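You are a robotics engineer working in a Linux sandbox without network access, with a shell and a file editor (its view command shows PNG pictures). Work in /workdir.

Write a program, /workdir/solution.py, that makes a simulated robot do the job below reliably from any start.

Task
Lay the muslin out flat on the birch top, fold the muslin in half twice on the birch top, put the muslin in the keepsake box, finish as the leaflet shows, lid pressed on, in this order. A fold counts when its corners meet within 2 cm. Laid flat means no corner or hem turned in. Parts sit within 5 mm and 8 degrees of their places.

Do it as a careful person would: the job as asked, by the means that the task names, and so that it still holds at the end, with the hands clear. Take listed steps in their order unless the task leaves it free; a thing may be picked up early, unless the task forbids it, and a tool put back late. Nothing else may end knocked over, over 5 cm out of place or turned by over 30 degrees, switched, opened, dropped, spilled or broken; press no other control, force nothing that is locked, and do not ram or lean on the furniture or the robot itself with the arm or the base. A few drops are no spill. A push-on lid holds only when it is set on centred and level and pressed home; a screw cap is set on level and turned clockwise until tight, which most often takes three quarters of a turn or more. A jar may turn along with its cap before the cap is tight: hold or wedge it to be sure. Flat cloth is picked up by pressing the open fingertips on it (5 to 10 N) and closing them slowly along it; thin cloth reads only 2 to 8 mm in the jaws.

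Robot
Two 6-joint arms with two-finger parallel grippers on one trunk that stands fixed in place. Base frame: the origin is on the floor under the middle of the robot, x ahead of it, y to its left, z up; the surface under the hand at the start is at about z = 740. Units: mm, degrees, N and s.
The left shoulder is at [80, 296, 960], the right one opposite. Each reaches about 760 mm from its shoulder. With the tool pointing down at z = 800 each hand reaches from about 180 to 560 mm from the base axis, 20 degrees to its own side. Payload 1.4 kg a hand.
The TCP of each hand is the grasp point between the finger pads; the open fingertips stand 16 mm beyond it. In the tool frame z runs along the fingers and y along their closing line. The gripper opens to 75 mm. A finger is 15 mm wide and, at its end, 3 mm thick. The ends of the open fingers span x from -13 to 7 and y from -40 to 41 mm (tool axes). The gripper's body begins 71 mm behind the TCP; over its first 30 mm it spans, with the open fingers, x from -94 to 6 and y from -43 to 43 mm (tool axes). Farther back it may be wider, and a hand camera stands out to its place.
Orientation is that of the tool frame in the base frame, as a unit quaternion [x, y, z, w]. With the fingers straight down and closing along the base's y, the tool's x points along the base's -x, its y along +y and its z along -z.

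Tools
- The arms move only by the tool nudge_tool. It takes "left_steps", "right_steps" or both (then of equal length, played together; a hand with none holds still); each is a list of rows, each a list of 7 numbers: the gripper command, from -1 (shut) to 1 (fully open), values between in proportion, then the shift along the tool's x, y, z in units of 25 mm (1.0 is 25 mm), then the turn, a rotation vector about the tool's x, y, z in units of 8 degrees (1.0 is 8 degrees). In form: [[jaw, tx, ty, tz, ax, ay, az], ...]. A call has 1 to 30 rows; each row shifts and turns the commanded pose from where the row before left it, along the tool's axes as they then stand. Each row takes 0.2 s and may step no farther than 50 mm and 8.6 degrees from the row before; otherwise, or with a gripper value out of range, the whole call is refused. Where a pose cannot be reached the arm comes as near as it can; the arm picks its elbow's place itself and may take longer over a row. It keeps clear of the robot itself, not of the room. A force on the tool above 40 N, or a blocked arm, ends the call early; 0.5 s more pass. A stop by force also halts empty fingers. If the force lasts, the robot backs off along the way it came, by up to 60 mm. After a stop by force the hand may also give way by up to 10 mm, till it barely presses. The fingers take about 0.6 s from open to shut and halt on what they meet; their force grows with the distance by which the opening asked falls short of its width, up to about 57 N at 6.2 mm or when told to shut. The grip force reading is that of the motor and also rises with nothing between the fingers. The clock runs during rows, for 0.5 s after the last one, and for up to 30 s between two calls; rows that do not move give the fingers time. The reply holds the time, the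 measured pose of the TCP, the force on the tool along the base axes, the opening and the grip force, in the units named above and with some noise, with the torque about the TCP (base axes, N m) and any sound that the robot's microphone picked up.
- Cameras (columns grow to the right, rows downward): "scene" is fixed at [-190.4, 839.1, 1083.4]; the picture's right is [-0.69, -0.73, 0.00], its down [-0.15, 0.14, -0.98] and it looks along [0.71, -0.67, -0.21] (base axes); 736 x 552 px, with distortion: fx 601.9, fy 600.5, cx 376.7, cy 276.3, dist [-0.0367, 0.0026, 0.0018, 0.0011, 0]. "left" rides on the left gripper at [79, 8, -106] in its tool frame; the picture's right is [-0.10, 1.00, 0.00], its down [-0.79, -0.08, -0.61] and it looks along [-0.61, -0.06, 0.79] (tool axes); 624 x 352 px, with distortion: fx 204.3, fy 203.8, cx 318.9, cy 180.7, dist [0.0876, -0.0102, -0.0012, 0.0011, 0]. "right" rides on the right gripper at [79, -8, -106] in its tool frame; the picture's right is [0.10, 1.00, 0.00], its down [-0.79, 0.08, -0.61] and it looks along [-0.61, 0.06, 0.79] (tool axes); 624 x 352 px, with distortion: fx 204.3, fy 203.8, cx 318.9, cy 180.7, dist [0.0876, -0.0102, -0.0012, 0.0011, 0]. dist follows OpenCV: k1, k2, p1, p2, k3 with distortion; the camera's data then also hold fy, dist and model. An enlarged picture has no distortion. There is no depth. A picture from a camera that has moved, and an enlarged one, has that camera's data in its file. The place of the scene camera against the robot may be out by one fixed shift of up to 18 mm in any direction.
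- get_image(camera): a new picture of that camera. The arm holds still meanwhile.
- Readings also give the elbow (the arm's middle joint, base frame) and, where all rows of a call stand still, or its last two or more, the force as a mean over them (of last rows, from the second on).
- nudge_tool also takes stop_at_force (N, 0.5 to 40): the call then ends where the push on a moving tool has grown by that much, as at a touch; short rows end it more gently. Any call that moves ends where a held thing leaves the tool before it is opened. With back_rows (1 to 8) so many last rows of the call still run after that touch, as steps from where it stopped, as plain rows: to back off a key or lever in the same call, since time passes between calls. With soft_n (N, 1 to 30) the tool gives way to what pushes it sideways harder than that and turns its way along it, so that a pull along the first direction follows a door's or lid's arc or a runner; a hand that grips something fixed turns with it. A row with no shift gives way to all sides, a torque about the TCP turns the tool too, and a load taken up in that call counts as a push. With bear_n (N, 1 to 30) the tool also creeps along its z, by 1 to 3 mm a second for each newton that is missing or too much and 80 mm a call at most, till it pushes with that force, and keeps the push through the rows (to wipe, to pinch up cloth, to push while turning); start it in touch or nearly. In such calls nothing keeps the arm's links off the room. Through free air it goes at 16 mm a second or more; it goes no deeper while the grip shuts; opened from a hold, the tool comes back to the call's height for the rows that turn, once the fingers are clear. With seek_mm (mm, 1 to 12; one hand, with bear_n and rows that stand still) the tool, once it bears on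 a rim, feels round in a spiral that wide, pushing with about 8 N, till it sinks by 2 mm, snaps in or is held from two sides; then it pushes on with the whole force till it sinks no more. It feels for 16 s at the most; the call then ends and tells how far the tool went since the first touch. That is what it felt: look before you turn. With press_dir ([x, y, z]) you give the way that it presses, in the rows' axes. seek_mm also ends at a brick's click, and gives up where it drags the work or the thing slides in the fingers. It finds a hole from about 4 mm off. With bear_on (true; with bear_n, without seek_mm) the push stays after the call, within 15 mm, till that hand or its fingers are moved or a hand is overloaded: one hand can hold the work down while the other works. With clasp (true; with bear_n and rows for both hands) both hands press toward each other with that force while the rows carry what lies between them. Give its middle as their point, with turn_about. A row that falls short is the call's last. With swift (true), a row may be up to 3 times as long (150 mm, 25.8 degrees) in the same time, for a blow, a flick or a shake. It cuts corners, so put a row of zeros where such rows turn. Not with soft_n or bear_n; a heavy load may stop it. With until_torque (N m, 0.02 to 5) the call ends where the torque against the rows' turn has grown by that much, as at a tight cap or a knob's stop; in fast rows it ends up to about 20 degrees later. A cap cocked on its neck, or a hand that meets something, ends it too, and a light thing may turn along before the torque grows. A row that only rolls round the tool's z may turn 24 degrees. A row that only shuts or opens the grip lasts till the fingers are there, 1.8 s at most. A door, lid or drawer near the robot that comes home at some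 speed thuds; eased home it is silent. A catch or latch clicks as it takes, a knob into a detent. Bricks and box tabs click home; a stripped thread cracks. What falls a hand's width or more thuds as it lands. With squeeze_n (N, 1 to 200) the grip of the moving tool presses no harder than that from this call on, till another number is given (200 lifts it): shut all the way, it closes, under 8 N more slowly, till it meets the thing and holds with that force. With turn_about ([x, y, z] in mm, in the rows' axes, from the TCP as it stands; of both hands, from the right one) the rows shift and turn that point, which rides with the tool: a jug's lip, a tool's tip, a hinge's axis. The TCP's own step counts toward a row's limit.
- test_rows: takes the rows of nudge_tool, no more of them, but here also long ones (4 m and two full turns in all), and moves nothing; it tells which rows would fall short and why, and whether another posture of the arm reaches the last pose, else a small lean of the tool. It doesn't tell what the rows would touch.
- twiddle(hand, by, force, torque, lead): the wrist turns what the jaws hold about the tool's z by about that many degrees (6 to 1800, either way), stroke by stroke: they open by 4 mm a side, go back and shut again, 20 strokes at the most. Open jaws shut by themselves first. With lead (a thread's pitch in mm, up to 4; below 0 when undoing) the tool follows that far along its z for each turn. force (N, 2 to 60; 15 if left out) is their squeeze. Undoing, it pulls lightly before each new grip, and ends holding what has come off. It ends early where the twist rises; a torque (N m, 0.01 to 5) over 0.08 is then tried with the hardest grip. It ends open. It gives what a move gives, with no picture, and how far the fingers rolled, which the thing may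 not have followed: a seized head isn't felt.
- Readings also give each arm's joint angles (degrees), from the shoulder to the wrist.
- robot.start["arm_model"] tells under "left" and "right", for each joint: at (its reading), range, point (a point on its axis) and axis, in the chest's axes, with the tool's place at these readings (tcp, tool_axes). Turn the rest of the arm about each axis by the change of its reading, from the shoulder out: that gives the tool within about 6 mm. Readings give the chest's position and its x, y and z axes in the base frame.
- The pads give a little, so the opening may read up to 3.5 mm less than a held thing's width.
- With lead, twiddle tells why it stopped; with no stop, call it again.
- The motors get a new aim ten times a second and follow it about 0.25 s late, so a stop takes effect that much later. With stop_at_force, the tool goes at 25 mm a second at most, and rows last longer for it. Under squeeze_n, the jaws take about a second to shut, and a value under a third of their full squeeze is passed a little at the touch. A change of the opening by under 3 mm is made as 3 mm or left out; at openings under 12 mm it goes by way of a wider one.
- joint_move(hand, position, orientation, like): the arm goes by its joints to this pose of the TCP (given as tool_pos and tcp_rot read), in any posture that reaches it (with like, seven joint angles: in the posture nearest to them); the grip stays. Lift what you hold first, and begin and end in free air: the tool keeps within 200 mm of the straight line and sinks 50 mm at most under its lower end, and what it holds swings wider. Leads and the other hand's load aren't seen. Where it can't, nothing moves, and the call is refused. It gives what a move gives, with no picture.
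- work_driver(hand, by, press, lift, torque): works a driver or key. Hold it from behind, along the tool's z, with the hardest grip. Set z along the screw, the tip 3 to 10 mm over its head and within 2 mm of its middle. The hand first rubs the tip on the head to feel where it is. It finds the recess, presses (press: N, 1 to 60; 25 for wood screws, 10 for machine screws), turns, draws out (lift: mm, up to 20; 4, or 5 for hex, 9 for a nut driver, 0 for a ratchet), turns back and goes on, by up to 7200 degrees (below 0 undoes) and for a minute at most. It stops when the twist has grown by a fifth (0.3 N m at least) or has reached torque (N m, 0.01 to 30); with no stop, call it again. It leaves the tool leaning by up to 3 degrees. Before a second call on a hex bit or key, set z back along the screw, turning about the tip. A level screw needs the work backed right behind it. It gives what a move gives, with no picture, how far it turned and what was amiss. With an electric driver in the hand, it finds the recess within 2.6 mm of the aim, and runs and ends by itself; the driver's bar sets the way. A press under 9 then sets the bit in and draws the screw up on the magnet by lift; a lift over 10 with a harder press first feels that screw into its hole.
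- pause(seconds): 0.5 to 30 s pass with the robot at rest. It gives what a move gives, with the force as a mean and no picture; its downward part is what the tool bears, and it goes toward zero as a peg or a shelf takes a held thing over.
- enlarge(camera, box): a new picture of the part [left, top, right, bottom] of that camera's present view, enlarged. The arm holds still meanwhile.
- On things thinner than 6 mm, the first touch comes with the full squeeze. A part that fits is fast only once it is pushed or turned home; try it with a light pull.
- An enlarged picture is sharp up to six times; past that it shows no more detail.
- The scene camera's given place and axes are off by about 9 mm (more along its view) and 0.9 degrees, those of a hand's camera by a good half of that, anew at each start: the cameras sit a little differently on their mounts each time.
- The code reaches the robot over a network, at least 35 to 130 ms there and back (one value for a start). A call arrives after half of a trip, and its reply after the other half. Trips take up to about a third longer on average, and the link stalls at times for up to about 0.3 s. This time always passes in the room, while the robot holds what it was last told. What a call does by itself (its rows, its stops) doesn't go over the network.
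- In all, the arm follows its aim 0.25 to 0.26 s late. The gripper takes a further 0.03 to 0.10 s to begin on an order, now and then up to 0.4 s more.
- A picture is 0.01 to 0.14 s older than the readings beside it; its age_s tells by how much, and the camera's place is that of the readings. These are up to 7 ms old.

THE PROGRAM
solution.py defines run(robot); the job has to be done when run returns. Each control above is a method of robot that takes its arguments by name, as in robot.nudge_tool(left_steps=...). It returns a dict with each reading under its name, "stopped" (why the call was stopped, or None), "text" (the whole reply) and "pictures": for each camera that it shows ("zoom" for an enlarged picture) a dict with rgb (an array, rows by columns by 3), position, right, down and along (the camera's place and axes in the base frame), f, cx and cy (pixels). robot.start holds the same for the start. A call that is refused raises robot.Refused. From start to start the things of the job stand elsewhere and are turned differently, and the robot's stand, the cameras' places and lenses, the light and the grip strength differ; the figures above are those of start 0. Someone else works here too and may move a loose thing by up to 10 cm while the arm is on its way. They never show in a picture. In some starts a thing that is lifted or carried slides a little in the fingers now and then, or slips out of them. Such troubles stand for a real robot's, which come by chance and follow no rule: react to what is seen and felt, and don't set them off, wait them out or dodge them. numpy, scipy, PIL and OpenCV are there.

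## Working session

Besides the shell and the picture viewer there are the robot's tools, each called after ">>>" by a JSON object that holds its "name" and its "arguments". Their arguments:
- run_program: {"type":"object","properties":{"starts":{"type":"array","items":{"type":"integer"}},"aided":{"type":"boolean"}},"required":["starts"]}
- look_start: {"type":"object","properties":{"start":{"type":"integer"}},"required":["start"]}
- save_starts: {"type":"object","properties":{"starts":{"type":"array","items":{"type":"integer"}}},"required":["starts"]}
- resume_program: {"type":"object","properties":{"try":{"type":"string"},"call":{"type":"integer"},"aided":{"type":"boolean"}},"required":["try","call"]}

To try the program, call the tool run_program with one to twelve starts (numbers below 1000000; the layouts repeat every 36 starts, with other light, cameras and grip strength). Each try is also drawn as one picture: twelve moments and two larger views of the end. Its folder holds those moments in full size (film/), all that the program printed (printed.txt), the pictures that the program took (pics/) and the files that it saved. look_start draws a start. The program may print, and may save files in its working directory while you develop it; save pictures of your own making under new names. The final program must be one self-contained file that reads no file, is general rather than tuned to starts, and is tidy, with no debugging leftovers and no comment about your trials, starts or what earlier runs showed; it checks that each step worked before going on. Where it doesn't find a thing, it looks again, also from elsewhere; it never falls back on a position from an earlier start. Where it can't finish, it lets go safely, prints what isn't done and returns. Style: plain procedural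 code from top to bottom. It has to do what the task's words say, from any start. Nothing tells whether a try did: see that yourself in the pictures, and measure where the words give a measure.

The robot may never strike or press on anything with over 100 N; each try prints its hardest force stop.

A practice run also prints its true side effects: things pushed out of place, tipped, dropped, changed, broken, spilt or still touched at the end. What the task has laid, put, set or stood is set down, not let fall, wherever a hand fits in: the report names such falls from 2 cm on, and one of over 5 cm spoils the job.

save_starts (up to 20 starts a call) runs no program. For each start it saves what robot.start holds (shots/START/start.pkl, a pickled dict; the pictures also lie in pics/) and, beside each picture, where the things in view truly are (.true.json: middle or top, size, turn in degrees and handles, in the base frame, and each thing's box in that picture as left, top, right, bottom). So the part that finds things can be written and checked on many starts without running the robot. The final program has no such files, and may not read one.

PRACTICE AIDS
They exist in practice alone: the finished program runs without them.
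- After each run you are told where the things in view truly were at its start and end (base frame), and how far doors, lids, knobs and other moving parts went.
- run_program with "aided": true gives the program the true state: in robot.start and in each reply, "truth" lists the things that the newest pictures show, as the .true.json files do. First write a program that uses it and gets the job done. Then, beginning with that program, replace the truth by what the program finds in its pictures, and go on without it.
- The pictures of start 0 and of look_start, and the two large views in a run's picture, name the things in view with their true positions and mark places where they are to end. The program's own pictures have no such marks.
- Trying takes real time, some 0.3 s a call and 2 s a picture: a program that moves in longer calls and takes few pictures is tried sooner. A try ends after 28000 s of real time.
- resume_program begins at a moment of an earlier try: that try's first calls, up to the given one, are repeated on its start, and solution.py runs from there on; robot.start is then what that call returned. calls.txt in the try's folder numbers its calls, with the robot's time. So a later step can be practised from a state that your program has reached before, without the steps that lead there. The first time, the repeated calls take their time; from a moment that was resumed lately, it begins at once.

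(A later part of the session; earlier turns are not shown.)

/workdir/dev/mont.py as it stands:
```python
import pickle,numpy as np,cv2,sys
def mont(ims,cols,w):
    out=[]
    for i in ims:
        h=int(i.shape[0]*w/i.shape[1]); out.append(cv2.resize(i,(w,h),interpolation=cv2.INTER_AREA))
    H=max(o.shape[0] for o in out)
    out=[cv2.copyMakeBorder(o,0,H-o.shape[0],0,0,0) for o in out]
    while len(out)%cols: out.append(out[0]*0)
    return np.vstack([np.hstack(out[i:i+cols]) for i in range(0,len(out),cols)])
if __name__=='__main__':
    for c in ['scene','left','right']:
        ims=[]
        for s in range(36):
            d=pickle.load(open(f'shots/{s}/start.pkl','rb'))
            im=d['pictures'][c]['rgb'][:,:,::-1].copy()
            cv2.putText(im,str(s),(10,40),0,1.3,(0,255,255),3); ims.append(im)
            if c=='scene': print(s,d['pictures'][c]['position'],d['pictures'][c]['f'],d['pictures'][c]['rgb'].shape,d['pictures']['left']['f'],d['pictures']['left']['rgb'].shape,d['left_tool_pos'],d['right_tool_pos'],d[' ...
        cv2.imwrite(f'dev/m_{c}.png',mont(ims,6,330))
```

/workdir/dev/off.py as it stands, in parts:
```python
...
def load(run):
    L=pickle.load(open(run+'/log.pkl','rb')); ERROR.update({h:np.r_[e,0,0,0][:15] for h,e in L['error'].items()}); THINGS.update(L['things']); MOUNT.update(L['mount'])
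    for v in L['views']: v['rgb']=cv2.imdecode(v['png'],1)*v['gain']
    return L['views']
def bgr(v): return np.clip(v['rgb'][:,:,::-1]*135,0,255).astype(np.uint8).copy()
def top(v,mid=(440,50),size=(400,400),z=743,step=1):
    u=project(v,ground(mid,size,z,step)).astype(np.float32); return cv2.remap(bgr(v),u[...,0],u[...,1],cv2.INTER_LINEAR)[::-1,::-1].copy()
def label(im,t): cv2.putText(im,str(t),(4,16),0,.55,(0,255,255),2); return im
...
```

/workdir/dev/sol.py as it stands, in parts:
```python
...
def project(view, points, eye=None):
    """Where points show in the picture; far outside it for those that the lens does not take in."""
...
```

```bash
cd /workdir && cat dev/x3.py; cat dev/dbg.py | head -90; grep -nE "off |dragged|took|muslin|swung" runs/126_start35/out.txt | sed -n 1,60p | cut -c1-330
```

```text
def variant(options):
    import os
    for i in range(len(options)):
        try: os.mkdir(f'/workdir/dev/q/{i}'); return options[i]
        except FileExistsError: pass
    return options[0]
def zoom_at(hand, p, half=40):
    v = picture(hand); u = project(v, np.array(p, float)); b = np.clip([u[0] - half, u[1] - half * .56, u[0] + half, u[1] + half * .56], 0, [623, 351, 623, 351])
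    as_view(hand, STATE['robot'].enlarge(camera=hand, box=[int(x) for x in b])['pictures']['zoom']); DBG['views'][-1]['zoom'] = 1; del DBG['views'][-2]


# ================= development layer
import pickle, time, traceback
np.set_printoptions(precision=1, suppress=True, linewidth=220)
DBG = {'views': [], 'calls': 0, 'truth': {}, 'marks': {}}
def say(*a):
    if 'out' not in DBG: DBG['out'] = open('out.txt', 'w')
    print(f"[{DBG['calls']} t{STATE['reply']['time_s']:.0f}]", *a, file=DBG['out'], flush=True)
def callers(): return [f.name for f in traceback.extract_stack() if f.name not in ('<module>', 'run', 'main', 'call', 'callers', 'as_view', 'picture', '<listcomp>', 'play')][-5:]
class Proxy:
    def __init__(self, robot): self.robot = robot; self.start = robot.start; self.Refused = robot.Refused; self.note(robot.start)
    def note(self, r):
        if 'truth' in r: DBG['truth'].update({t['name']: t for t in r['truth']})
    def __getattr__(self, name):
        def call(**k):
            try: r = getattr(self.robot, name)(**k)
            except self.Refused as e: say('  REFUSED', name, str(e)[:200], callers()); raise
            DBG['calls'] += 1; self.note(r)
            if name in ('nudge_tool', 'joint_move', 'pause'):
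                odd = [l[:230] for l in r['text'].split('\n') if not l.startswith(('left_', 'right_', 'chest', 'time_s', 'truth', 'head', 'stops so far')) and 'joints allow' not in l]
                if odd: say('  !!', name, odd, callers(), *[(h, joints(h, AIM[h]), np.array(r[h + '_joint angles'])) for h in HANDS if h + '_steps' in k])
            return r
        return call
_as_view = as_view
def as_view(hand, shot):
    v = _as_view(hand, shot)
    DBG['views'].append(dict({k: w for k, w in v.items() if k != 'rgb'}, png=cv2.imencode('.png', shot['rgb'])[1], gain=BALANCE[hand], call=DBG['calls'],
        tag=callers(), truth=dict(DBG['truth']), things=dict(THINGS), jaw=JAW.get(hand), t=STATE['reply']['time_s']))
    return v
def muslin(tag=''):
    m = DBG['truth'].get('muslin', {})
    say(tag, 'muslin', ' '.join(f'({c[0]:.0f},{c[1]:.0f},{c[2] - 740:.0f})' for c in m.get('own_corners', [])), m.get('lies_open'), m.get('top_z'), {k: v for k, v in m.items() if 'fold' in k})
    return np.array(m.get('own_corners'))
def state(hand, tag=''):
    r = STATE['reply']; say(' ', tag, hand, where(hand)[0], 'aim', aimed(hand)[0], 'F', r.get(hand + '_mean force', r[hand + '_wrist_force']), 'w', opening(hand), r[hand + '_grip_force'])
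def mark(name):
    DBG['marks'][name] = pickle.dumps(dict(call=DBG['calls'], AIM=AIM, JAW=JAW, ERROR=ERROR, THINGS=THINGS, BALANCE=BALANCE, MOUNT=MOUNT, STATE={k: v for k, v in STATE.items() if k not in ('robot', 'reply')})); say('MARK', name)
def restore(robot, blob):
    d = pickle.loads(blob); STATE.update(robot=robot, reply=robot.start)
    for k in ('AIM', 'JAW', 'ERROR', 'THINGS', 'BALANCE', 'MOUNT', 'STATE'): globals()[k].update(d[k])
_run = run
def run(robot):
    t = time.time()
    try: main(Proxy(robot))
    except Exception: say(traceback.format_exc()); print('EXC', traceback.format_exc().split('\n')[-2])
    finally:
        say('end; real', round(time.time() - t))
        pickle.dump(dict(views=DBG['views'], error=ERROR, things=THINGS, mount=MOUNT, marks=DBG['marks'], state={k: v for k, v in STATE.items() if k not in ('robot', 'reply')}, extra=DBG.get('extra')), open('log.pkl', 'wb'))
15:[114 t134] look 0 muslin (376,71,6) (406,-23,1) (516,-47,16) (452,115,12) 0.2 832.0 {}
21:[130 t159] look 1 muslin (371,60,1) (419,-24,1) (484,-76,15) (478,133,1) 0.25 795.0 {}
28:[162 t203] look 2 muslin (474,227,1) (524,-16,1) (287,-41,1) (301,232,1) 0.73 781.0 {}
35:[187 t242] look 3 muslin (276,219,2) (292,-45,13) (552,-48,5) (542,225,8) 0.94 754.0 {}
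40:[210 t268] look 4 muslin (276,220,2) (278,-49,12) (548,-52,5) (542,223,9) 0.96 752.0 {}
49:[222 t284] fold hangs muslin (486,228,24) (487,-41,22) (511,-49,24) (514,227,27) 0.12 897.0 {}
52:[228 t292] look 5 muslin (441,232,8) (445,-39,1) (445,-45,6) (444,230,9) 0.52 750.0 {}
56:[229 t295]    off [ -66.9 -325.6   26. ] [138.  280.5]
57:[256 t335]    dragged -80 8 26 [-1.6  0.   0.8] [0.1 0.3 0.1] slopes [ 0.2  0.2  0.4  0.9  0.6  0.6 -0.2 -0.3 -0.3 -0.1 -0.1 -0.1 -0.2 -0.2 -0.  -0.1 -0.1 -0.1 -0.3 -0.2] F [(24, 14), (22, 14), (18, 11), (17, 15), (16, 14), (15, 16), (15, 17), (16, 17), (17, 16), (18, 17)]
58:[257 t336]   drag_muslin -> True []
59:[261 t341] watch muslin (330,561,-9) (424,308,1) (426,305,6) (330,564,0) 0.5 747.0 {}
61:[261 t341]    off [-2.7 -0.6  5.8] [137.1 278.9]
62:[279 t354]    took 2.1 [ 0.4 -1.1  8.9] (65, np.float64(20.79679011816796), 10, -50)
63:[279 t354] took muslin (327,559,12) (424,308,1) (426,305,6) (333,553,23) 0.49 765.0 {}
64:[280 t359] mid muslin (402,360,84) (424,308,1) (426,305,6) (400,351,82) 0.29 833.0 {}
66:[285 t362] down muslin (424,305,27) (424,308,1) (426,304,6) (423,300,22) 0.25 778.0 {}
68:[294 t372] watch muslin (430,307,5) (425,308,1) (427,304,2) (427,300,2) 0.26 757.0 {}
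74:[337 t433]    dragged -110 8 140 [-0.8 -0.9  0.8] [-0.9  0.1  0.1] slopes [-0.2 -0.2 -1.4  0.7  2.   1.1  0.  -1.1 -0.2  0.1 -0.1  0.9  1.6  1.7  0.9  0.3  0.  -0.2 -0.7 -0.2 -0.2 -0.4  0.  -0.  -0.4 -0.1 -0.1 -0.7 -0.5 -0.2 -0.7 -0.4 -0.9 -1.  -0.6 -0.6] F [(24, 20), (24, 15), (24, 11), (24, 11), (24, 10), (24, 10), (24, 9),
75:[338 t435]   drag_muslin -> True [13]
76:[342 t441] watch muslin (298,374,4) (305,373,1) (305,378,2) (305,380,3) 0.26 757.0 {}
78:[342 t441] MEET swung [8. 8. 9. 5. 7. 2.]
79:[342 t441]    off [ -43.4 -167.9   -7.7] [143.1 139.7]
80:[362 t474]    dragged -60 8 -8 [-1.1 -0.5  1. ] [-0.2  0.2  0.4] slopes [-0.2 -0.4  1.8  4.3  0.2 -1.  -0.7 -0.3 -0.3 -0.5 -0.5 -0.3 -0.4] F [(20, 20), (15, 14), (11, 14), (11, 17), (13, 18), (15, 20), (17, 22)]
81:[363 t475]   drag_muslin -> True []
82:[367 t480] watch muslin (250,538,-4) (262,526,-22) (257,538,-12) (257,540,-11) 0.27 756.0 {}
84:[367 t480]    off [-5.8 -4.5  2.3] [144.1 145. ]
85:[385 t493]    took 3.0 [-0.9 -2.2 10.8] (55, np.float64(23.67269897460936), 10, -50)
86:[385 t493] took muslin (252,527,34) (263,511,16) (258,528,30) (258,531,33) 0.25 774.0 {}
87:[385 t493] MEET took [26.  7.  7. 23. 27.  4.]
88:[386 t496] hung muslin (278,465,273) (285,458,248) (284,468,269) (284,469,272) 0.11 1013.0 {}
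90:[389 t502] laid muslin (484,584,76) (497,583,53) (488,590,73) (488,590,76) 0.19 816.0 {}
93:[394 t505]   stow_muslin -> True [np.float64(20.79679011816796)]
95:[398 t511] in muslin (458,631,11) (486,631,5) (465,639,5) (465,639,6) 0.24 769.0 {}
116:[495 t616]    off [-0.5  1.1 45.8] [-0.   0.2  0.2] box ([22], [23], -0.08) [372. 319. 740.]
118:[498 t618]    off [-1.1  1.1 46. ] [-0.   0.3  0.1] box ([21], [22], 0.03) [372.  318.4 740.1]
120:[501 t619]    off [-1.2  1.  46.2] [-0.   0.4  0.1] box ([21], [22], 0.03) [372.  318.  740.2]
122:[504 t621]    off [ 1.1 -0.4 48.9] [-0.1 -0.4 -0. ] box ([21], [21], -0.08) [372.  318.1 740. ]
142:[594 t712]    off [ 1.1 -0.7 29.9] [0.7 0.2 0.3] box ([54], [54], -0.23) [371.7 320.5 739.9]
144:[597 t714]    off [-3.2  1.3 26.8] [ 0.8  0.4 -0.3] box ([58], [59], 0.06) [372.1 320.3 740. ]
146:[600 t716]    off [-0.6  1.1 29.6] [ 0.6  0.9 -0.3] box ([56], [56], -0.02) [371.4 319.8 740.1]
148:[603 t717]    off [-2.1 -0.7 29.1] [-0.6  0.5  0. ] box ([57], [58], 0.0) [372.1 320.1 740.1]
168:[691 t808]    off [-2.5 -0.1 25.9] [-0.   1.3  0.4] box ([51], [51], -0.19) [372.1 320.5 739.8]
170:[694 t810]    off [-0.5  0.2 29.8] [-0.   1.4 -0.8] box ([51], [52], -0.13) [372.4 320.2 739.5]
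```

```bash
cd /workdir/dev && cat > t81.py <<'EOF'
from off import *
ims=[]
for s in sys.argv[2:]:
    V=load(f'../runs/{sys.argv[1]}_start{s}')
    W=[v for v in V if 'stow_muslin' in v['tag'] and v.get('zoom')]
    print(s,[(v['call'],v['tag'][-3:]) for v in W][:3],len(W))
    for v in W[-7:]:
        im=bgr(v)
        for i,c in enumerate(v['truth']['muslin']['own_corners']):
            u=project(v,np.array(c,float)); cv2.circle(im,tuple(int(x) for x in u),4,[(0,0,255),(255,0,0),(0,255,255),(255,0,255)][i],1)
        ims.append(label(im,f"{s} {v['call']}"))
    ims+= [np.zeros_like(ims[0])]*(7-len(W[-7:]))
ims=[cv2.resize(i,(400,225)) for i in ims]
n=len(ims)//7
cv2.imwrite('a.png',np.vstack([np.hstack([ims[c*7+r] for c in range(n)]) for r in range(7)]))
EOF
python3 t81.py 126 35 5 21 2
```

```text
35 [(371, ['take_overhang', 'closeup', 'zoom_at']), (374, ['take_overhang', 'closeup', 'zoom_at']), (377, ['take_overhang', 'closeup', 'zoom_at'])] 7
5 [(396, ['take_overhang', 'closeup', 'zoom_at']), (399, ['take_overhang', 'closeup', 'zoom_at']), (402, ['take_overhang', 'closeup', 'zoom_at'])] 7
21 [(520, ['take_overhang', 'closeup', 'zoom_at']), (523, ['take_overhang', 'closeup', 'zoom_at']), (526, ['take_overhang', 'closeup', 'zoom_at'])] 7
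2 [(368, ['take_overhang', 'closeup', 'zoom_at']), (371, ['take_overhang', 'closeup', 'zoom_at']), (374, ['take_overhang', 'closeup', 'zoom_at'])] 7
```

View /workdir/dev/a.png

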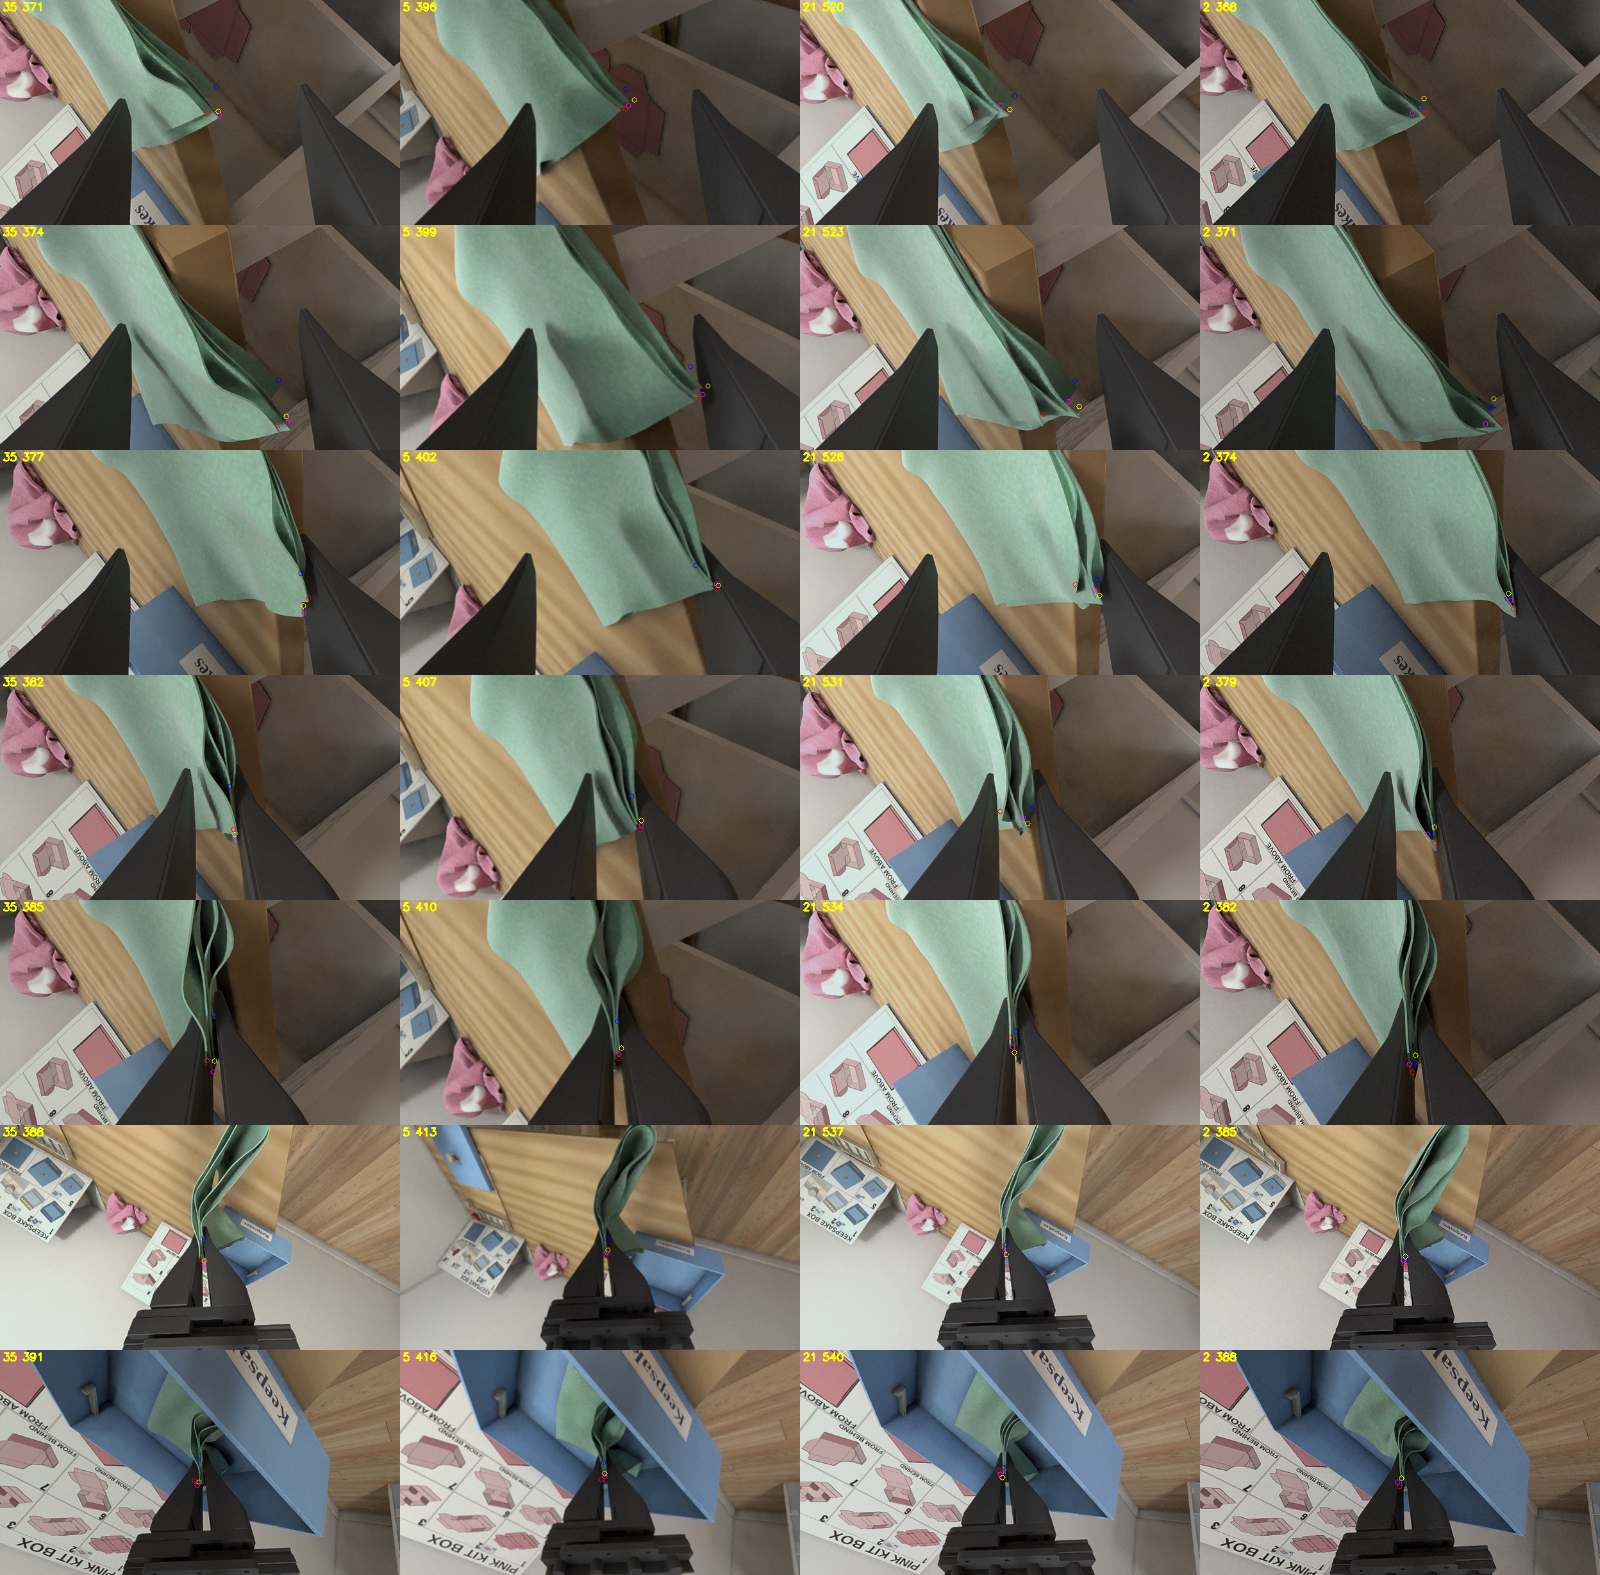

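```bash
cd /workdir/dev && grep -h "end; real" ../runs/126_start*/out.txt; cat > t82.py <<'EOF'
from off import *
ims=[]
for s in sys.argv[2:]:
    V=load(f'../runs/{sys.argv[1]}_start{s}')
    W=[v for v in V if 'stowed' in v['tag'] and not v.get('zoom')]
    v=W[0]; b=v['things']['box'][0]
    im=top(v,b[:2],(260,260),748,.65)
    for i,c in enumerate(v['truth']['muslin']['own_corners']):
        u=(200-(c[1]-b[1])/.65,200-(c[0]-b[0])/.65); cv2.circle(im,tuple(int(x) for x in u),4,[(0,0,255),(255,0,0),(0,255,255),(255,0,255)][i],1)
    ims.append(label(im[:400,:400].copy(),f"{s} top {v['truth']['muslin']['top_z']}"))
while len(ims)%4: ims.append(0*ims[0])
cv2.imwrite('a.png',np.vstack([np.hstack(ims[r:r+4]) for r in range(0,len(ims),4)]))
EOF
python3 t82.py 126 0 1 2 5 8 15 21 35
```

```text
[891 t1001] end; real 1624
[827 t1000] end; real 1982
[765 t1003] end; real 2250
[849 t1002] end; real 1816
[804 t901] end; real 1612
[827 t1000] end; real 1748
[761 t1002] end; real 2005
[751 t1001] end; real 2293
[820 t926] end; real 1736
[836 t956] end; real 1753
[749 t1001] end; real 1844
[845 t1003] end; real 1735
```

View /workdir/dev/a.png

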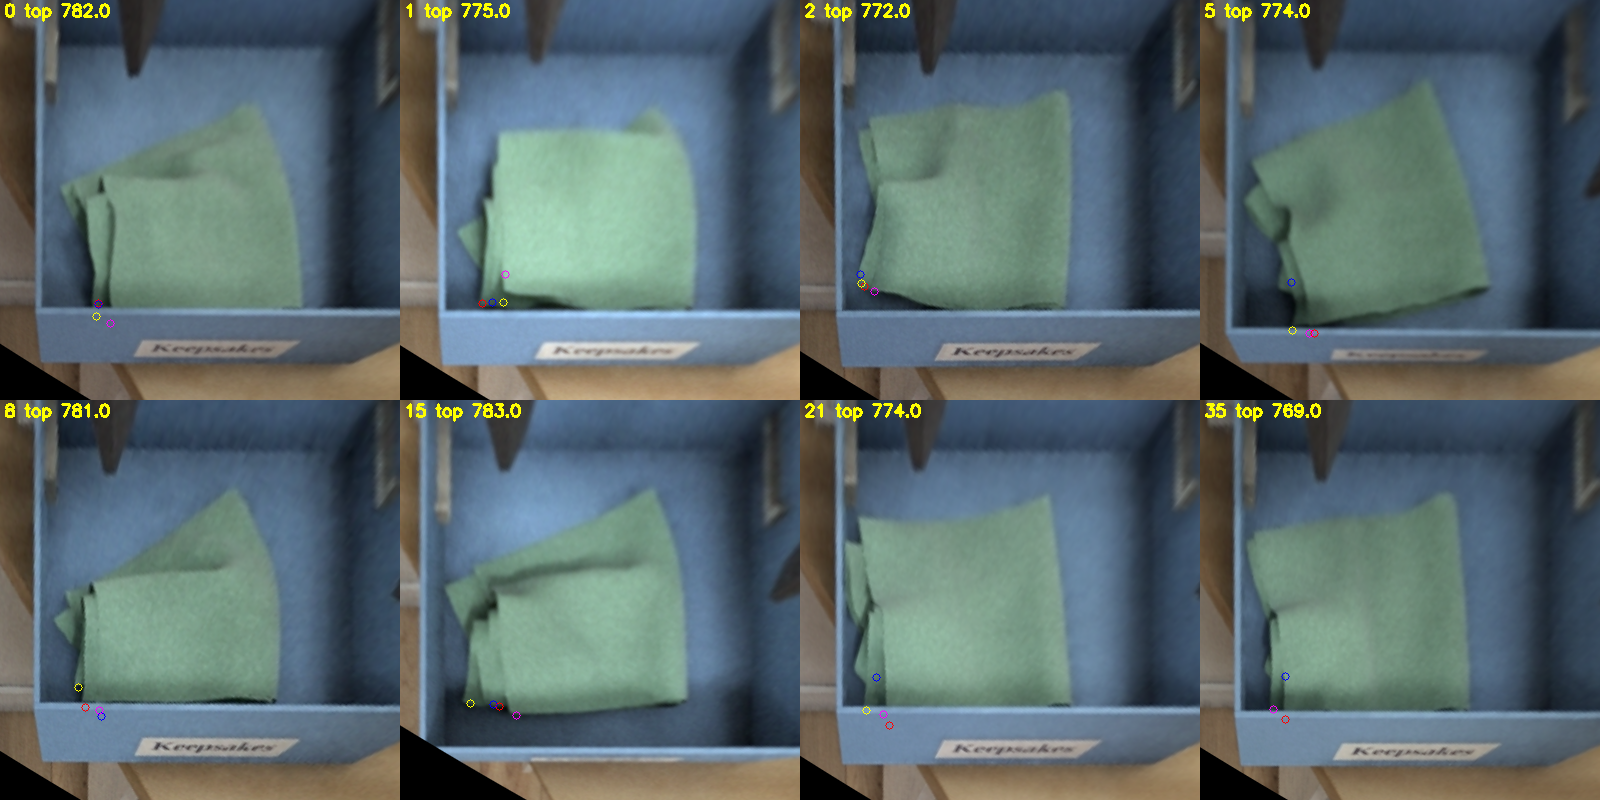

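```bash
cd /workdir && for s in 8 6; do echo == $s; grep -B14 "MEET once" runs/126_start$s/out.txt | cut -c1-200; done; cat dev/st3.py | head -30
```

```text
== 8
[174 t214]    UNCURL right 1 open 0.0 ends z 4.8 corner in -4 up -4
[178 t217] look 3 muslin (568,228,1) (546,-43,1) (283,-26,7) (295,233,6) 0.96 753.0 {}
[178 t217] MARK look3
[178 t217]    area 0.98 size [276.1 271.2] gaps [-0.  6.  6.  7.] off
[178 t217]    STATE 3:0,0,6(-0) 2:-4,5,7(6) 0:2,0,1(6) 1:6,-1,1(7)
[178 t217]   hem_curls -> . []
[178 t217] FLAT
[178 t217] MARK flat
[188 t229]    held [0.0, 1.8] [1.4, 1.4]
[190 t232]   pinch False [(45.2, 0.1), (45.2, 0.0)] (array([432., 214., 757.]), -91, 8) (array([420., -20., 757.]), 85, 8)
[190 t232]   fold_once -> False
[193 t234] look 4 muslin (578,215,1) (534,-51,1) (297,-34,7) (308,235,5) 0.92 757.0 {}
[193 t234] MARK look4
[193 t234]    area 0.94 size [269.7 277.2] gaps [4. 2. 5. 7.] off
[193 t234] MEET once [270. 375. 271. 238. 365. 269.]
--
[360 t459] MARK look12
[360 t459]    area 1.00 size [273.5 276.5] gaps [ 7. -1.  5.  6.] off
[360 t459]    STATE 3:1,5,3(7) 2:-7,3,3(-1) 0:1,0,2(5) 1:0,1,4(6)
[360 t459]   hem_curls -> . []
[360 t459] FLAT
[360 t459] MARK flat
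[371 t482]    held [1.8, 1.8] [1.4, 1.4]
[371 t482]   pinch True [(1.8, 54.0), (1.8, 53.4)] (array([413., 215., 757.]), -84, 8) (array([430., -24., 757.]), 92, 8)
[373 t486] fold hangs muslin (512,230,26) (509,-46,28) (496,-43,17) (497,225,22) 0.1 898.0 {}
[373 t486]    hands [507.2 211.2 885.1] [507.4 -31.5 883.1] [ 0.5 -0.1 -0.9]
[376 t491]   fold_once -> True
[379 t493] look 13 muslin (445,230,6) (443,-45,9) (437,-46,11) (443,226,4) 0.51 756.0 {}
[379 t493] MARK look13
[379 t493]    area 0.51 size [138. 279.] gaps [2. 6. 4. 5.] off
[379 t493] MEET once [275. 276.   5.   6. 271. 272.]
== 6
[566 t770]   shake_out -> True []
[569 t772] look 19 muslin (555,236,7) (549,-31,1) (292,-47,1) (287,216,8) 0.97 754.0 {}
[569 t772] MARK look19
[569 t772]    area 0.99 size [271.6 278.6] gaps [4. 2. 3. 9.] off
[569 t772]    STATE 3:-3,13,8(4) 2:-1,2,1(2) 0:0,1,7(3) 1:10,4,1(9)
[569 t772]   hem_curls -> . []
[569 t772] FLAT
[569 t772] MARK flat
[580 t786]    held [0.0, 1.7] [1.4, 1.4]
[582 t789]   pinch False [(44.8, 0.0), (44.8, 0.0)] (array([423., 216., 757.]), -87, 8) (array([426., -25., 757.]), 89, 8)
[582 t789]   fold_once -> False
[585 t790] look 20 muslin (568,222,7) (534,-43,1) (301,-46,1) (303,217,8) 0.92 755.0 {}
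[585 t790] MARK look20
[585 t790]    area 0.96 size [266.9 282. ] gaps [6. 4. 6. 8.] off
[585 t790] MEET once [267. 378. 265. 233. 348. 263.]
--
[679 t900] MARK look23
[679 t900]    area 1.00 size [278.  278.5] gaps [2. 2. 5. 0.] off
[679 t900]    STATE 0:0,2,1(2) 1:8,9,8(2) 3:1,4,15(5) 2:-1,2,9(0)
[679 t900]   hem_curls -> . []
[679 t900] FLAT
[679 t900] MARK flat
[690 t920]    held [2.2, 2.2] [1.4, 1.4]
[690 t920]   pinch True [(2.2, 12.0), (2.2, 10.1)] (array([439., 204., 757.]), -93, 8) (array([420., -38., 757.]), 83, 8)
[692 t923] fold hangs muslin (507,235,23) (495,-30,27) (520,-54,38) (523,219,26) 0.1 897.0 {}
[692 t923]    hands [506.3 213.8 885.2] [506.7 -29.7 884.5] [ 0.5 -0.1 -0.9]
[695 t929]   fold_once -> True
[698 t931] look 24 muslin (446,240,5) (452,-29,1) (432,-49,10) (444,224,12) 0.53 754.0 {}
[698 t931] MARK look24
[698 t931]    area 0.53 size [145.9 291. ] gaps [-2.  1.  2. 19.] off
[698 t931] MEET once [269. 289.  18.  30. 253. 273.]
import re,sys,glob
for f in sorted([f for r in sys.argv[1].split(',') for f in glob.glob(f'/workdir/runs/{int(r):03d}_start*/out.txt')],key=lambda f:int(f.split('start')[-1].split('/')[0])):
    s=f.split('start')[-1].split('/')[0]; o=[]
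    for l in open(f):
        if '!!' in l: o.append('!'+('S' if 'left the' in l else 'F' if 'force' in l else 'R' if 'as far' in l or 'short' in l else '?'))
        elif ' look ' in l and 'muslin' in l: o.append(l.split('look ')[1].split()[0]+':'+l.split(') ')[-1].split()[0][1:])
        elif ' gaps ' in l: o.append('g'+l.split('gaps')[1].split('off')[0].replace('.','').replace('[ ','[').replace('  ',' ').strip().replace(' ',','))
        elif 'take_end' in l: o.append(('T' if 'True' in l else 't')+('n' if ' -1 ' in l else 'f')+''.join(c for c,w in (('<','left'),('>','right')) if w in l))
        elif 'smooth_corner' in l: o.append('S'+('n' if '(-1' in l else 'f')+('<' if 'left' in l else '>'))
        elif 'fold_' in l or 'stow_' in l: o.append('F' if 'True' in l else 'f')
        elif 'variant' in l: o.append('('+l.split('variant ')[1].strip()+')')
        elif '  pinch False' in l: o.append('x')
        elif '  side' in l: o.append('s'+l.split()[-1][:-2])
        elif 'shake_out ->' in l: o.append(('L' if 'True' in l else 'l')+('-' if '[-1' in l else ''))
        elif 'pull_corner ->' in l: o.append(('C' if '-> True' in l else 'c')+('h' if 'True]' in l else ''))
        elif 'MEET' in l: o.append(l.split('MEET')[1].strip().replace('. ',' '))
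        elif 'fetch' in l or 'FLAT' in l or 'Error' in l or 'fold_' in l: o.append(' '.join(l.split()[2:5]))
    print(s,' '.join(o))
```

```bash
cd /workdir && python3 dev/st3.py 126 | sed 's/watch \[[^]]*\]//g; s/took \[.*//' ; for s in 3 33; do echo == $s; grep -E "STATE|UNCURL|twist|drag_muslin|held \[|look [0-9]" runs/126_start$s/out.txt | sed 's/muslin (.*) //' | cut -c1-100 | awk '{printf "%s", $0; if ($0 ~ /look/) printf " "; else printf "\n"}' ; done
```

```text
0 ((13, 56) 80) 0:.21 L 1:.59 L 2:.8 L 3:.97 g[9,10,3,7] 4:.98 g[4,4,5,5] FLAT F 5:.5 g[-1,3,5,10] once [ 12 267 267 269 269   4.]   f twice [ 6 15 18 12 17 15.]  swung [ 6 14 17 10 15 16.]   
1 ((34, 50) 80) 0:.26 L 1:.53 L 2:.53 L 3:.59 L 4:.86 g[9,12,8,16] !R 5:.88 g[9,7,11,24] L 6:.93 g[13,23,5,-0] 7:.96 g[7,5,7,1] FLAT F 8:.5 g[3,4,9,0] once [271 275   5  16 269 274.]    f twice [ 6 22  5 16  4 19.]  swung [ 5 17  4 12  3 14.]   
2 ((34, 50) 80) 0:.22 L 1:.83 L 2:.88 !S x l 3:.87 L 4:.98 g[4,1,3,2] FLAT F 5:.5 g[3,3,3,2] once [274 271   3   5 273 270.]   f twice [4 6 7 3 8 7.]  swung [4 5 6 1 6 6.]  
3 ((66, 36) 64) 0:.23 L 1:.73 L 2:.89 g[18,7,18,11] 3:.97 g[8,7,29,8] L 4:.89 L 5:.97 g[3,7,12,9] 6:.0 g[4,4,14,5] L 7:.91 L 8:.97 g[7,5,11,7] 9:.97 g[6,5,17,7] L 10:.9 L 11:.95 g[1,2,17,7] 12:.96 g[1,2,18,6] L 13:.85 L 14:.9 g[3,7,25,2] 15:.94 g[2,5,22,1] L 16:.86 L 17:.89 g[8,18,22,7] 18:.94 g[5,13,24,8] 19:.84 g[4,9,23,9] 20:.84 g[3,10,23,9] L 21:.79
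5 ((66, 36) 80) 0:.21 x l 1:.22 x L 2:.23 L 3:.76 L 4:.95 g[9,9,-3,0] 5:.96 g[5,6,-1,-0] FLAT F 6:.5 g[4,2,6,1] once [268 272   7   9 265 269.]   f twice [6 4 2 5 6 2.]  swung [7 3 1 5 6 2.]  
6 ((34, 50) 80) 0:.27 !S L 1:.67 !S x l 2:.68 L 3:.87 g[6,2,5,10] !R 4:.93 g[15,3,4,11] !S L 5:.96 g[11,6,9,0] 6:.96 g[7,7,13,3] L 7:.95 g[6,5,4,7] 8:.97 g[4,5,4,9] L 9:.95 g[4,6,4,-1] L 10:.98 g[11,1,4,7] 11:.98 g[11,1,4,7] L 12:.95 g[0,4,9,-2] 13:.78 L 14:.93 g[3,-4,4,6] L 15:.96 g[3,3,6,-0] L 16:.95 g[1,-3,0,8] L 17:.96 g[8,5,6,-2] 18:.97 g[6,5,7,1] L 19:.97 g[4,2,3,9] FLAT x f 20:.92 g[6,4,6,8] once [267 378 265 233 348 263.] !R !R !R 21:.99 g[12,2,3,11] L 22:.98 g[4,2,9,0] 23:.98 g[2,2,5,0] FLAT F 24:.53 g[-2,1,2,19] once [269 289  18  30 253 273.] 25:.53 g[-2,2,2,18] L 26:.45 g[4,2,6,-2] L 27:.58
8 ((66, 36) 64) 0:.22 L 1:.64 L 2:.96 g[0,6,5,8] 3:.96 g[-0,6,6,7] FLAT x f 4:.92 g[4,2,5,7] once [270 375 271 238 365 269.] 5:.93 g[5,3,7,6] x l 6:.96 g[2,5,10,9] L 7:.89 L 8:.96 g[6,2,5,7] 9:.97 g[8,3,5,5] L 10:.9 L 11:.96 g[6,-1,5,6] 12:.98 g[7,-1,5,6] FLAT F 13:.51 g[2,6,4,5] once [275 276   5   6 271 272.]     f twice [12  9 10  8 11 13.]  swung [10  7 16  9 13 17.]   
10 ((13, 56) 64) 0:.2 x l 1:.22 x L 2:.22 L 3:.68 L 4:.71 L 5:.96 g[9,2,3,5] 6:.97 g[4,1,2,6] FLAT F 7:.5 g[2,2,2,4] once [  8 274 272 267 265   3.]    f twice [  8  21 136  28 129 157.] 8:.29 L 9:.49 !S L 10:.53 L 11:.8 L 12:.96 g[3,13,8,-0] 13:.97 g[1,7,14,-1] L 14:.88 L 15:.96 g[3,7,17,2] 16:.98 g[0,8,16,0] L 17:.96 g[11,-1,0,6] 18:.97 g[8,-2,1,5] FLAT F 19:.51 g[3,3,4,5] once [  1 274 273 273 272  17.]  
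15 ((66, 36) 80) 0:.24 !R L 1:.6 L 2:.98 g[3,7,13,5] 3:.98 g[2,8,5,6] L 4:.98 g[6,1,0,6] 5:.99 g[8,1,2,6] L 6:.96 g[5,7,6,3] 7:.0 g[2,9,8,1] L 8:.97 g[10,1,2,6] 9:.99 g[5,1,3,7] FLAT F 10:.51 g[2,3,2,5] once [272 273  10   5 269 270.]    f twice [ 5  4 14  4 14 15.]  swung [ 5  5 12  4 13 15.]   
21 ((34, 50) 80) 0:.24 L 1:.66 L 2:.83 g[5,5,7,1] 3:.85 g[4,5,6,0] L 4:.98 g[9,3,5,11] 5:.98 g[12,2,5,13] L 6:.99 g[3,9,14,2] 7:.0 g[3,8,7,2] FLAT F 8:.5 g[4,3,5,5] once [275 271  14  12 268 264.]     f twice [23 16 13  9 11  6.]  swung [19 14 11  7  9  4.]  
33 ((13, 56) 64) 0:.27 L 1:.57 L 2:.73 !S L 3:.84 g[-1,4,2,5] L 4:.85 g[-0,2,4,4] L 5:.84 g[3,3,4,5] !S L 6:.86 g[-5,3,7,7] L 7:.89 g[-7,5,11,6] 8:.89 g[-6,6,10,6] !S L 9:.92 g[-6,5,13,4] 10:.92 g[-6,4,12,4] 11:.64 !F L 12:.92 g[0,3,20,3] !? !? !? !? 13:.9 g[5,3,14,8] !S L 14:.94 g[-4,4,15,7] 15:.94 g[-4,4,16,7] L 16:.92 g[0,12,15,5] 17:.95 g[-1,14,14,4] L 18:.93 g[-1,16,14,5] 19:.93 g[-1,17,15,2] fetch_muslin -> None 20:.26 !F L 21:.63 L 22:.93 g[-0,9,15,6] 23:.93 g[-0,4,15,5] L 24:.95 g[4,6,13,5] 25:.95 g[2,5,14,5] 26:.7 !S L 27:.85 g[-2,2,2,14] 28:.85 g[-2,2,4,14] L 29:.85 g[3,-4,0,14] 30:.85 g[3,-4,-0,14] L 31:.86 g[-1,4,-1,14] 32:.86 g[-1,3,-1,15]
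35 ((13, 56) 80) 0:.2 x l 1:.25 L 2:.73 L 3:.94 g[-5,8,2,2] 4:.96 g[-2,5,3,1] FLAT F 5:.52 g[2,1,4,2] once [271 277   4   8 269 275.]   f twice [6 5 8 5 8 4.]  swung [8 8 9 5 7 2.]  
== 3
[110 t130] look 0 0.23 794.0 {} [121 t150]    held [2.6, 1.7] [1.4, 1.4]
[138 t171] look 1 0.73 778.0 {} [148 t196]    held [1.7, 1.7] [1.4, 1.4]
[161 t214] look 2 0.89 775.0 {} [161 t214]    STATE 0:35,-1,33(18) 1:9,2,14(7) 3:15,14,1(18) 2:5,3,1(11)
[174 t227]    UNCURL left 0 open 1.7 ends z 1.7 corner in -2 up 22
[194 t248]    UNCURL right 1 open 1.3 ends z 2.9 corner in -0 up 9
[213 t268]    UNCURL left 3 open 1.7 ends z 5.3 corner in -7 up -4
[234 t291]    UNCURL right 2 open 0.0 ends z 2.5 corner in -4 up -1
[238 t295] look 3 0.97 760.0 {} [238 t295]    STATE 0:8,1,1(8) 1:6,1,9(7) 3:24,16,1(29) 2:1,2,1(8)
[249 t315]    held [2.6, 1.7] [1.4, 1.4]
[260 t331] look 4 0.89 756.0 {} [271 t354]    held [2.3, 2.0] [1.4, 1.4]
[283 t372] look 5 0.97 755.0 {} [283 t372]    STATE 0:2,2,1(3) 1:8,1,13(7) 3:3,15,9(12) 2:5,0,1(9)
[296 t384]    UNCURL right 1 open 1.0 ends z 3.2 corner in 1 up 8
[317 t405]    UNCURL left 3 open 0.0 ends z 2.2 corner in -2 up -0
[332 t419]    UNCURL right 2 open 0.0 ends z 3.3 corner in -10 up -2
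[336 t422] look 6 1.0 751.0 {} [336 t422]    STATE 0:3,1,1(4) 1:3,-1,8(4) 3:8,13,8(14) 2:-1,-2,1(5)
[347 t437]    held [1.7, 1.7] [1.4, 1.4]
[359 t455] look 7 0.91 764.0 {} [370 t483]    held [2.0, 1.7] [1.4, 1.4]
[382 t501] look 8 0.97 755.0 {} [382 t501]    STATE 0:3,2,2(7) 1:4,0,14(5) 3:0,15,9(11) 2:3,-1,1(7)
[396 t514]    UNCURL left 0 open 0.0 ends z 1.5 corner in -1 up -1
[411 t528]    UNCURL left 3 open 1.7 ends z 1.5 corner in -2 up 8
[421 t540] look 9 0.97 755.0 {} [421 t540]    STATE 0:2,4,1(6) 1:6,0,14(5) 3:5,14,5(17) 2:1,-1,1(7)
[432 t560]    held [2.0, 1.7] [1.4, 1.4]
[444 t578] look 10 0.9 766.0 {} [455 t597]    held [1.7, 2.3] [1.4, 1.4]
[467 t614] look 11 0.95 755.0 {} [467 t614]    STATE 0:-4,2,3(1) 1:4,1,14(2) 3:6,16,10(17) 2:3,-1,1(7)
[482 t627]    UNCURL left 3 open 1.7 ends z 4.2 corner in -1 up 6
[492 t638] look 12 0.96 755.0 {} [492 t638]    STATE 0:-4,2,3(1) 1:4,2,14(2) 3:7,13,8(18) 2:-2,0,1(6)
[503 t657]    held [2.0, 1.7] [1.4, 1.4]
[515 t675] look 13 0.85 765.0 {} [527 t696]    held [1.7, 2.0] [1.4, 1.4]
[539 t713] look 14 0.9 757.0 {} [539 t713]    STATE 0:-6,7,12(3) 1:1,11,17(7) 3:15,16,9(25) 2:19,2,2(2)
[552 t725]    UNCURL right 1 open 1.3 ends z 3.3 corner in 1 up 11
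[573 t746]    UNCURL left 3 open 1.7 ends z 2.2 corner in -2 up 8
[583 t760] look 15 0.94 755.0 {} [583 t760]    STATE 0:-6,6,12(2) 1:4,4,13(5) 3:15,12,9(22) 2:13,0,1(1)
[594 t779]    held [2.6, 3.0] [1.4, 1.4]
[606 t797] look 16 0.86 756.0 {} [617 t818]    held [2.3, 2.3] [1.4, 1.4]
[630 t836] look 17 0.89 761.0 {} [630 t836]    STATE 0:7,2,16(8) 1:45,30,1(18) 3:13,15,10(22) 2:16,12,6(7)
[644 t850]    UNCURL left 0 open 1.0 ends z 2.6 corner in 1 up 5
[664 t871]    UNCURL right 1 open 2.0 ends z 3.2 corner in -13 up 16
[685 t892]    UNCURL left 3 open 1.7 ends z 3.2 corner in -8 up -1
[695 t907] look 18 0.94 755.0 {} [695 t907]    STATE 0:6,3,9(5) 1:9,9,12(13) 3:15,13,1(24) 2:16,8,5(8)
[719 t938]   drag_muslin -> True []
[722 t941] look 19 0.84 756.0 {} [722 t941]    STATE 0:11,2,9(4) 1:21,-8,14(9) 3:12,15,1(23) 2:-4,13,1(9)
[725 t942] look 20 0.84 756.0 {} [725 t942]    STATE 0:11,2,9(3) 1:22,-8,14(10) 3:12,16,1(23) 2:-4,13,1(9)
[736 t962]    held [2.6, 2.3] [1.4, 1.4]
[748 t980] look 21 0.79 762.0 {} [759 t998]    held [2.3, 2.6] [1.4, 1.4]
== 33
[113 t130] look 0 0.27 794.0 {} [123 t148]    held [2.6, 2.2] [1.4, 1.4]
[137 t167] look 1 0.57 773.0 {} [147 t190]    held [2.6, 2.2] [1.4, 1.4]
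[162 t210] look 2 0.73 781.0 {} [172 t222]    held [7.0, 1.9] [1.4, 1.4]
[186 t241] look 3 0.84 766.0 {} [186 t241]    STATE 3:2,16,0(-1) 2:-2,5,16(4) 0:32,-32,4(2) 1:-1,2,1(5)
[196 t259]    held [1.9, 1.9] [1.4, 1.4]
[207 t276] look 4 0.85 767.0 {} [207 t276]    STATE 3:0,16,1(-0) 2:-5,5,16(2) 0:31,-27,4(4) 1:1,1,5(4)
[217 t294]    held [1.9, 2.2] [1.4, 1.4]
[229 t311] look 5 0.84 769.0 {} [229 t311]    STATE 3:-6,18,8(3) 2:-5,7,16(3) 0:26,-23,5(4) 1:1,-1,1(5)
[240 t329]    held [1.6, 1.9] [1.4, 1.4]
[252 t347] look 6 0.86 768.0 {} [252 t347]    STATE 3:-8,11,10(-5) 2:-4,5,15(3) 0:6,-3,1(7) 1:2,0,1(7)
[262 t365]    held [1.6, 2.2] [1.4, 1.4]
[273 t382] look 7 0.89 758.0 {} [273 t382]    STATE 3:-6,13,7(-7) 2:-1,5,18(5) 0:2,5,1(11) 1:0,1,1(6)
[276 t383] look 8 0.89 758.0 {} [276 t383]    STATE 3:-4,12,7(-6) 2:-1,6,18(6) 0:2,5,1(10) 1:0,0,1(6)
[287 t396]    held [1.9, 2.2] [1.4, 1.4]
[299 t413] look 9 0.92 759.0 {} [299 t413]    STATE 3:-5,17,4(-6) 2:-2,8,18(5) 0:0,11,1(13) 1:2,-1,1(4)
[302 t415] look 10 0.92 759.0 {} [302 t415]    STATE 3:-5,18,4(-6) 2:-3,6,18(4) 0:0,9,1(12) 1:1,0,1(4)
[327 t447]   drag_muslin -> True []
[330 t450] look 11 0.64 775.0 {} [342 t464]    held [1.9, 1.3] [1.4, 1.4]
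[362 t487] look 12 0.92 758.0 {} [362 t487]    STATE 2:1,-2,1(0) 1:1,0,6(3) 3:46,10,12(20) 0:1,0,9(3)
[375 t498]    UNCURL left 3 open 1.0 ends z 2.3 corner in 14 up 6
[385 t510] look 13 0.9 768.0 {} [385 t510]    STATE 2:1,5,1(5) 1:2,0,6(3) 3:34,12,1(14) 0:8,4,17(8)
[396 t523]    held [1.9, 1.6] [1.4, 1.4]
[408 t540] look 14 0.94 760.0 {} [408 t540]    STATE 2:0,-8,7(-4) 1:2,1,2(4) 3:26,12,1(15) 0:1,3,1(7)
[411 t542] look 15 0.94 760.0 {} [411 t542]    STATE 2:0,-8,7(-4) 1:2,1,2(4) 3:27,12,1(16) 0:1,3,1(7)
[422 t565]    held [2.2, 2.6] [1.4, 1.4]
[434 t582] look 16 0.92 758.0 {} [434 t582]    STATE 2:10,-10,1(0) 1:9,11,1(12) 3:21,16,1(15) 0:-2,2,1(5)
[447 t594]    UNCURL right 1 open 1.6 ends z 0.6 corner in -0 up 0
[456 t606] look 17 0.95 757.0 {} [456 t606]    STATE 2:10,-11,1(-1) 1:12,9,1(14) 3:17,13,1(14) 0:-2,-1,1(4)
[466 t624]    held [1.9, 2.2] [1.4, 1.4]
[478 t641] look 18 0.93 758.0 {} [478 t641]    STATE 2:4,-10,2(-1) 1:16,6,1(16) 3:22,14,1(14) 0:1,1,2(5)
[491 t653]    UNCURL right 1 open 1.6 ends z 0.9 corner in -0 up 0
[500 t666] look 19 0.93 757.0 {} [500 t666]    STATE 2:4,-10,2(-1) 1:19,13,1(17) 3:18,13,1(15) 0:-4,-2,1(2)
[511 t686]    held [2.6] [1.4]
[518 t699] look 20 0.26 784.0 {} [529 t712]    held [2.6, 2.2] [1.4, 1.4]
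[543 t731] look 21 0.63 772.0 {} [553 t749]    held [1.6, 2.2] [1.4, 1.4]
[565 t766] look 22 0.93 757.0 {} [565 t766]    STATE 2:-9,6,11(-0) 3:5,20,15(9) 1:9,18,9(15) 0:2,5,8(6)
[578 t778]    UNCURL right 3 open 1.3 ends z 1.7 corner in -1 up 14
[587 t791] look 23 0.93 762.0 {} [587 t791]    STATE 2:-10,6,11(-0) 3:-2,9,22(4) 1:10,19,9(15) 0:1,3,8(5)
[598 t805]    held [1.9, 1.6] [1.4, 1.4]
[610 t823] look 24 0.95 764.0 {} [610 t823]    STATE 2:-7,6,17(4) 3:0,11,24(6) 1:11,17,10(13) 0:0,4,6(5)
[623 t835]    UNCURL right 3 open 1.3 ends z 0.6 corner in -1 up 15
[633 t848] look 25 0.95 762.0 {} [633 t848]    STATE 2:-8,7,16(2) 3:1,7,22(5) 1:10,18,10(14) 0:-1,2,5(5)
[660 t881]   drag_muslin -> True []
[663 t884] look 26 0.7 768.0 {} [674 t897]    held [1.6, 1.9] [1.4, 1.4]
[693 t921] look 27 0.85 768.0 {} [693 t921]    STATE 3:32,-1,22(-2) 0:-7,8,2(2) 2:9,-8,13(2) 1:15,13,9(14)
[696 t922] look 28 0.85 768.0 {} [696 t922]    STATE 3:32,-2,22(-2) 0:-7,8,2(2) 2:8,-5,13(4) 1:15,13,9(14)
[707 t941]    held [1.9, 1.6] [1.4, 1.4]
[719 t958] look 29 0.85 761.0 {} [719 t958]    STATE 3:28,3,14(3) 0:-14,6,1(-4) 2:7,-10,13(0) 1:15,12,9(14)
[722 t960] look 30 0.85 761.0 {} [722 t960]    STATE 3:28,3,14(3) 0:-14,7,1(-4) 2:7,-10,13(-0) 1:15,12,9(14)
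[732 t977]    held [2.2, 2.2] [1.4, 1.4]
[744 t994] look 31 0.86 764.0 {} [744 t994]    STATE 3:24,1,10(-1) 0:-7,10,1(4) 2:7,-10,12(-1) 1:17,13,9(14)
[747 t996] look 32 0.86 764.0 {} [747 t996]    STATE 3:24,1,10(-1) 0:-8,10,1(3) 2:7,-10,12(-1) 1:17,13,9(15)
```

```bash
cd /workdir/dev && cat vl3.py; python3 vl3.py 126 3:1:21 5
```

```text
from off import *
# vl3.py RUN s:a:b,s:a:b N   sequence of looks, with the pinch places
import re
ims=[]; N=int(sys.argv[3])
for sk in sys.argv[2].split(','):
    s,A,B=map(int,sk.split(':')); r=f'../runs/{int(sys.argv[1]):03d}_start{s}'; V=load(r); O=[v for v in V if 'see_muslin' in v['tag']]
    STATE.update(pickle.load(open(r+'/log.pkl','rb'))['state']); mid=lane(170); P={}; n=-1
    for l in open(r+'/out.txt'):
        if ' look ' in l and 'muslin' in l: n=int(l.split('look ')[1].split()[0])
        if '  pinch ' in l: P[n]=('True' in l,[[float(x) for x in m] for m in re.findall(r'array\(\[ *(-?[\d.]+), *(-?[\d.]+), *[\d.]+\]\), (-?\d+)',l)])
    for k in range(A,min(B,len(O)//2)):
        m=O[2*k+1]['truth']['muslin']; a,b=(top(v,mid,(480,480),743) for v in O[2*k:2*k+2])
        im=np.where(((a.max(2)>70)&((np.arange(481)[None]<240)|(b.max(2)<70)))[...,None],a,b).copy(); im=np.clip((im.astype(float)-40)*1.3,0,255).astype(np.uint8)
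        px=lambda p:(int(240-(p[1]-mid[1])),int(240-(p[0]-mid[0])))
        for j,c in enumerate(m['own_corners']): cv2.circle(im,px(c),4,(0,0,255),-1); cv2.putText(im,f'{j}',px(c),0,1,(0,0,255),2)
        ok,ps=P.get(k,(0,[]))
        for x,y,w in ps: cv2.line(im,px(np.array([x,y,0])+19*heading(w+90)),px(np.array([x,y,0])-19*heading(w+90)),(255,0,0) if ok else (255,0,255),4)
        cv2.putText(im,f"{s}.{k} {m.get('lies_open')}",(4,470),0,1.2,(0,255,255),3); ims.append(im)
cv2.imwrite("a.png",mont(ims,N,1380//N))
```

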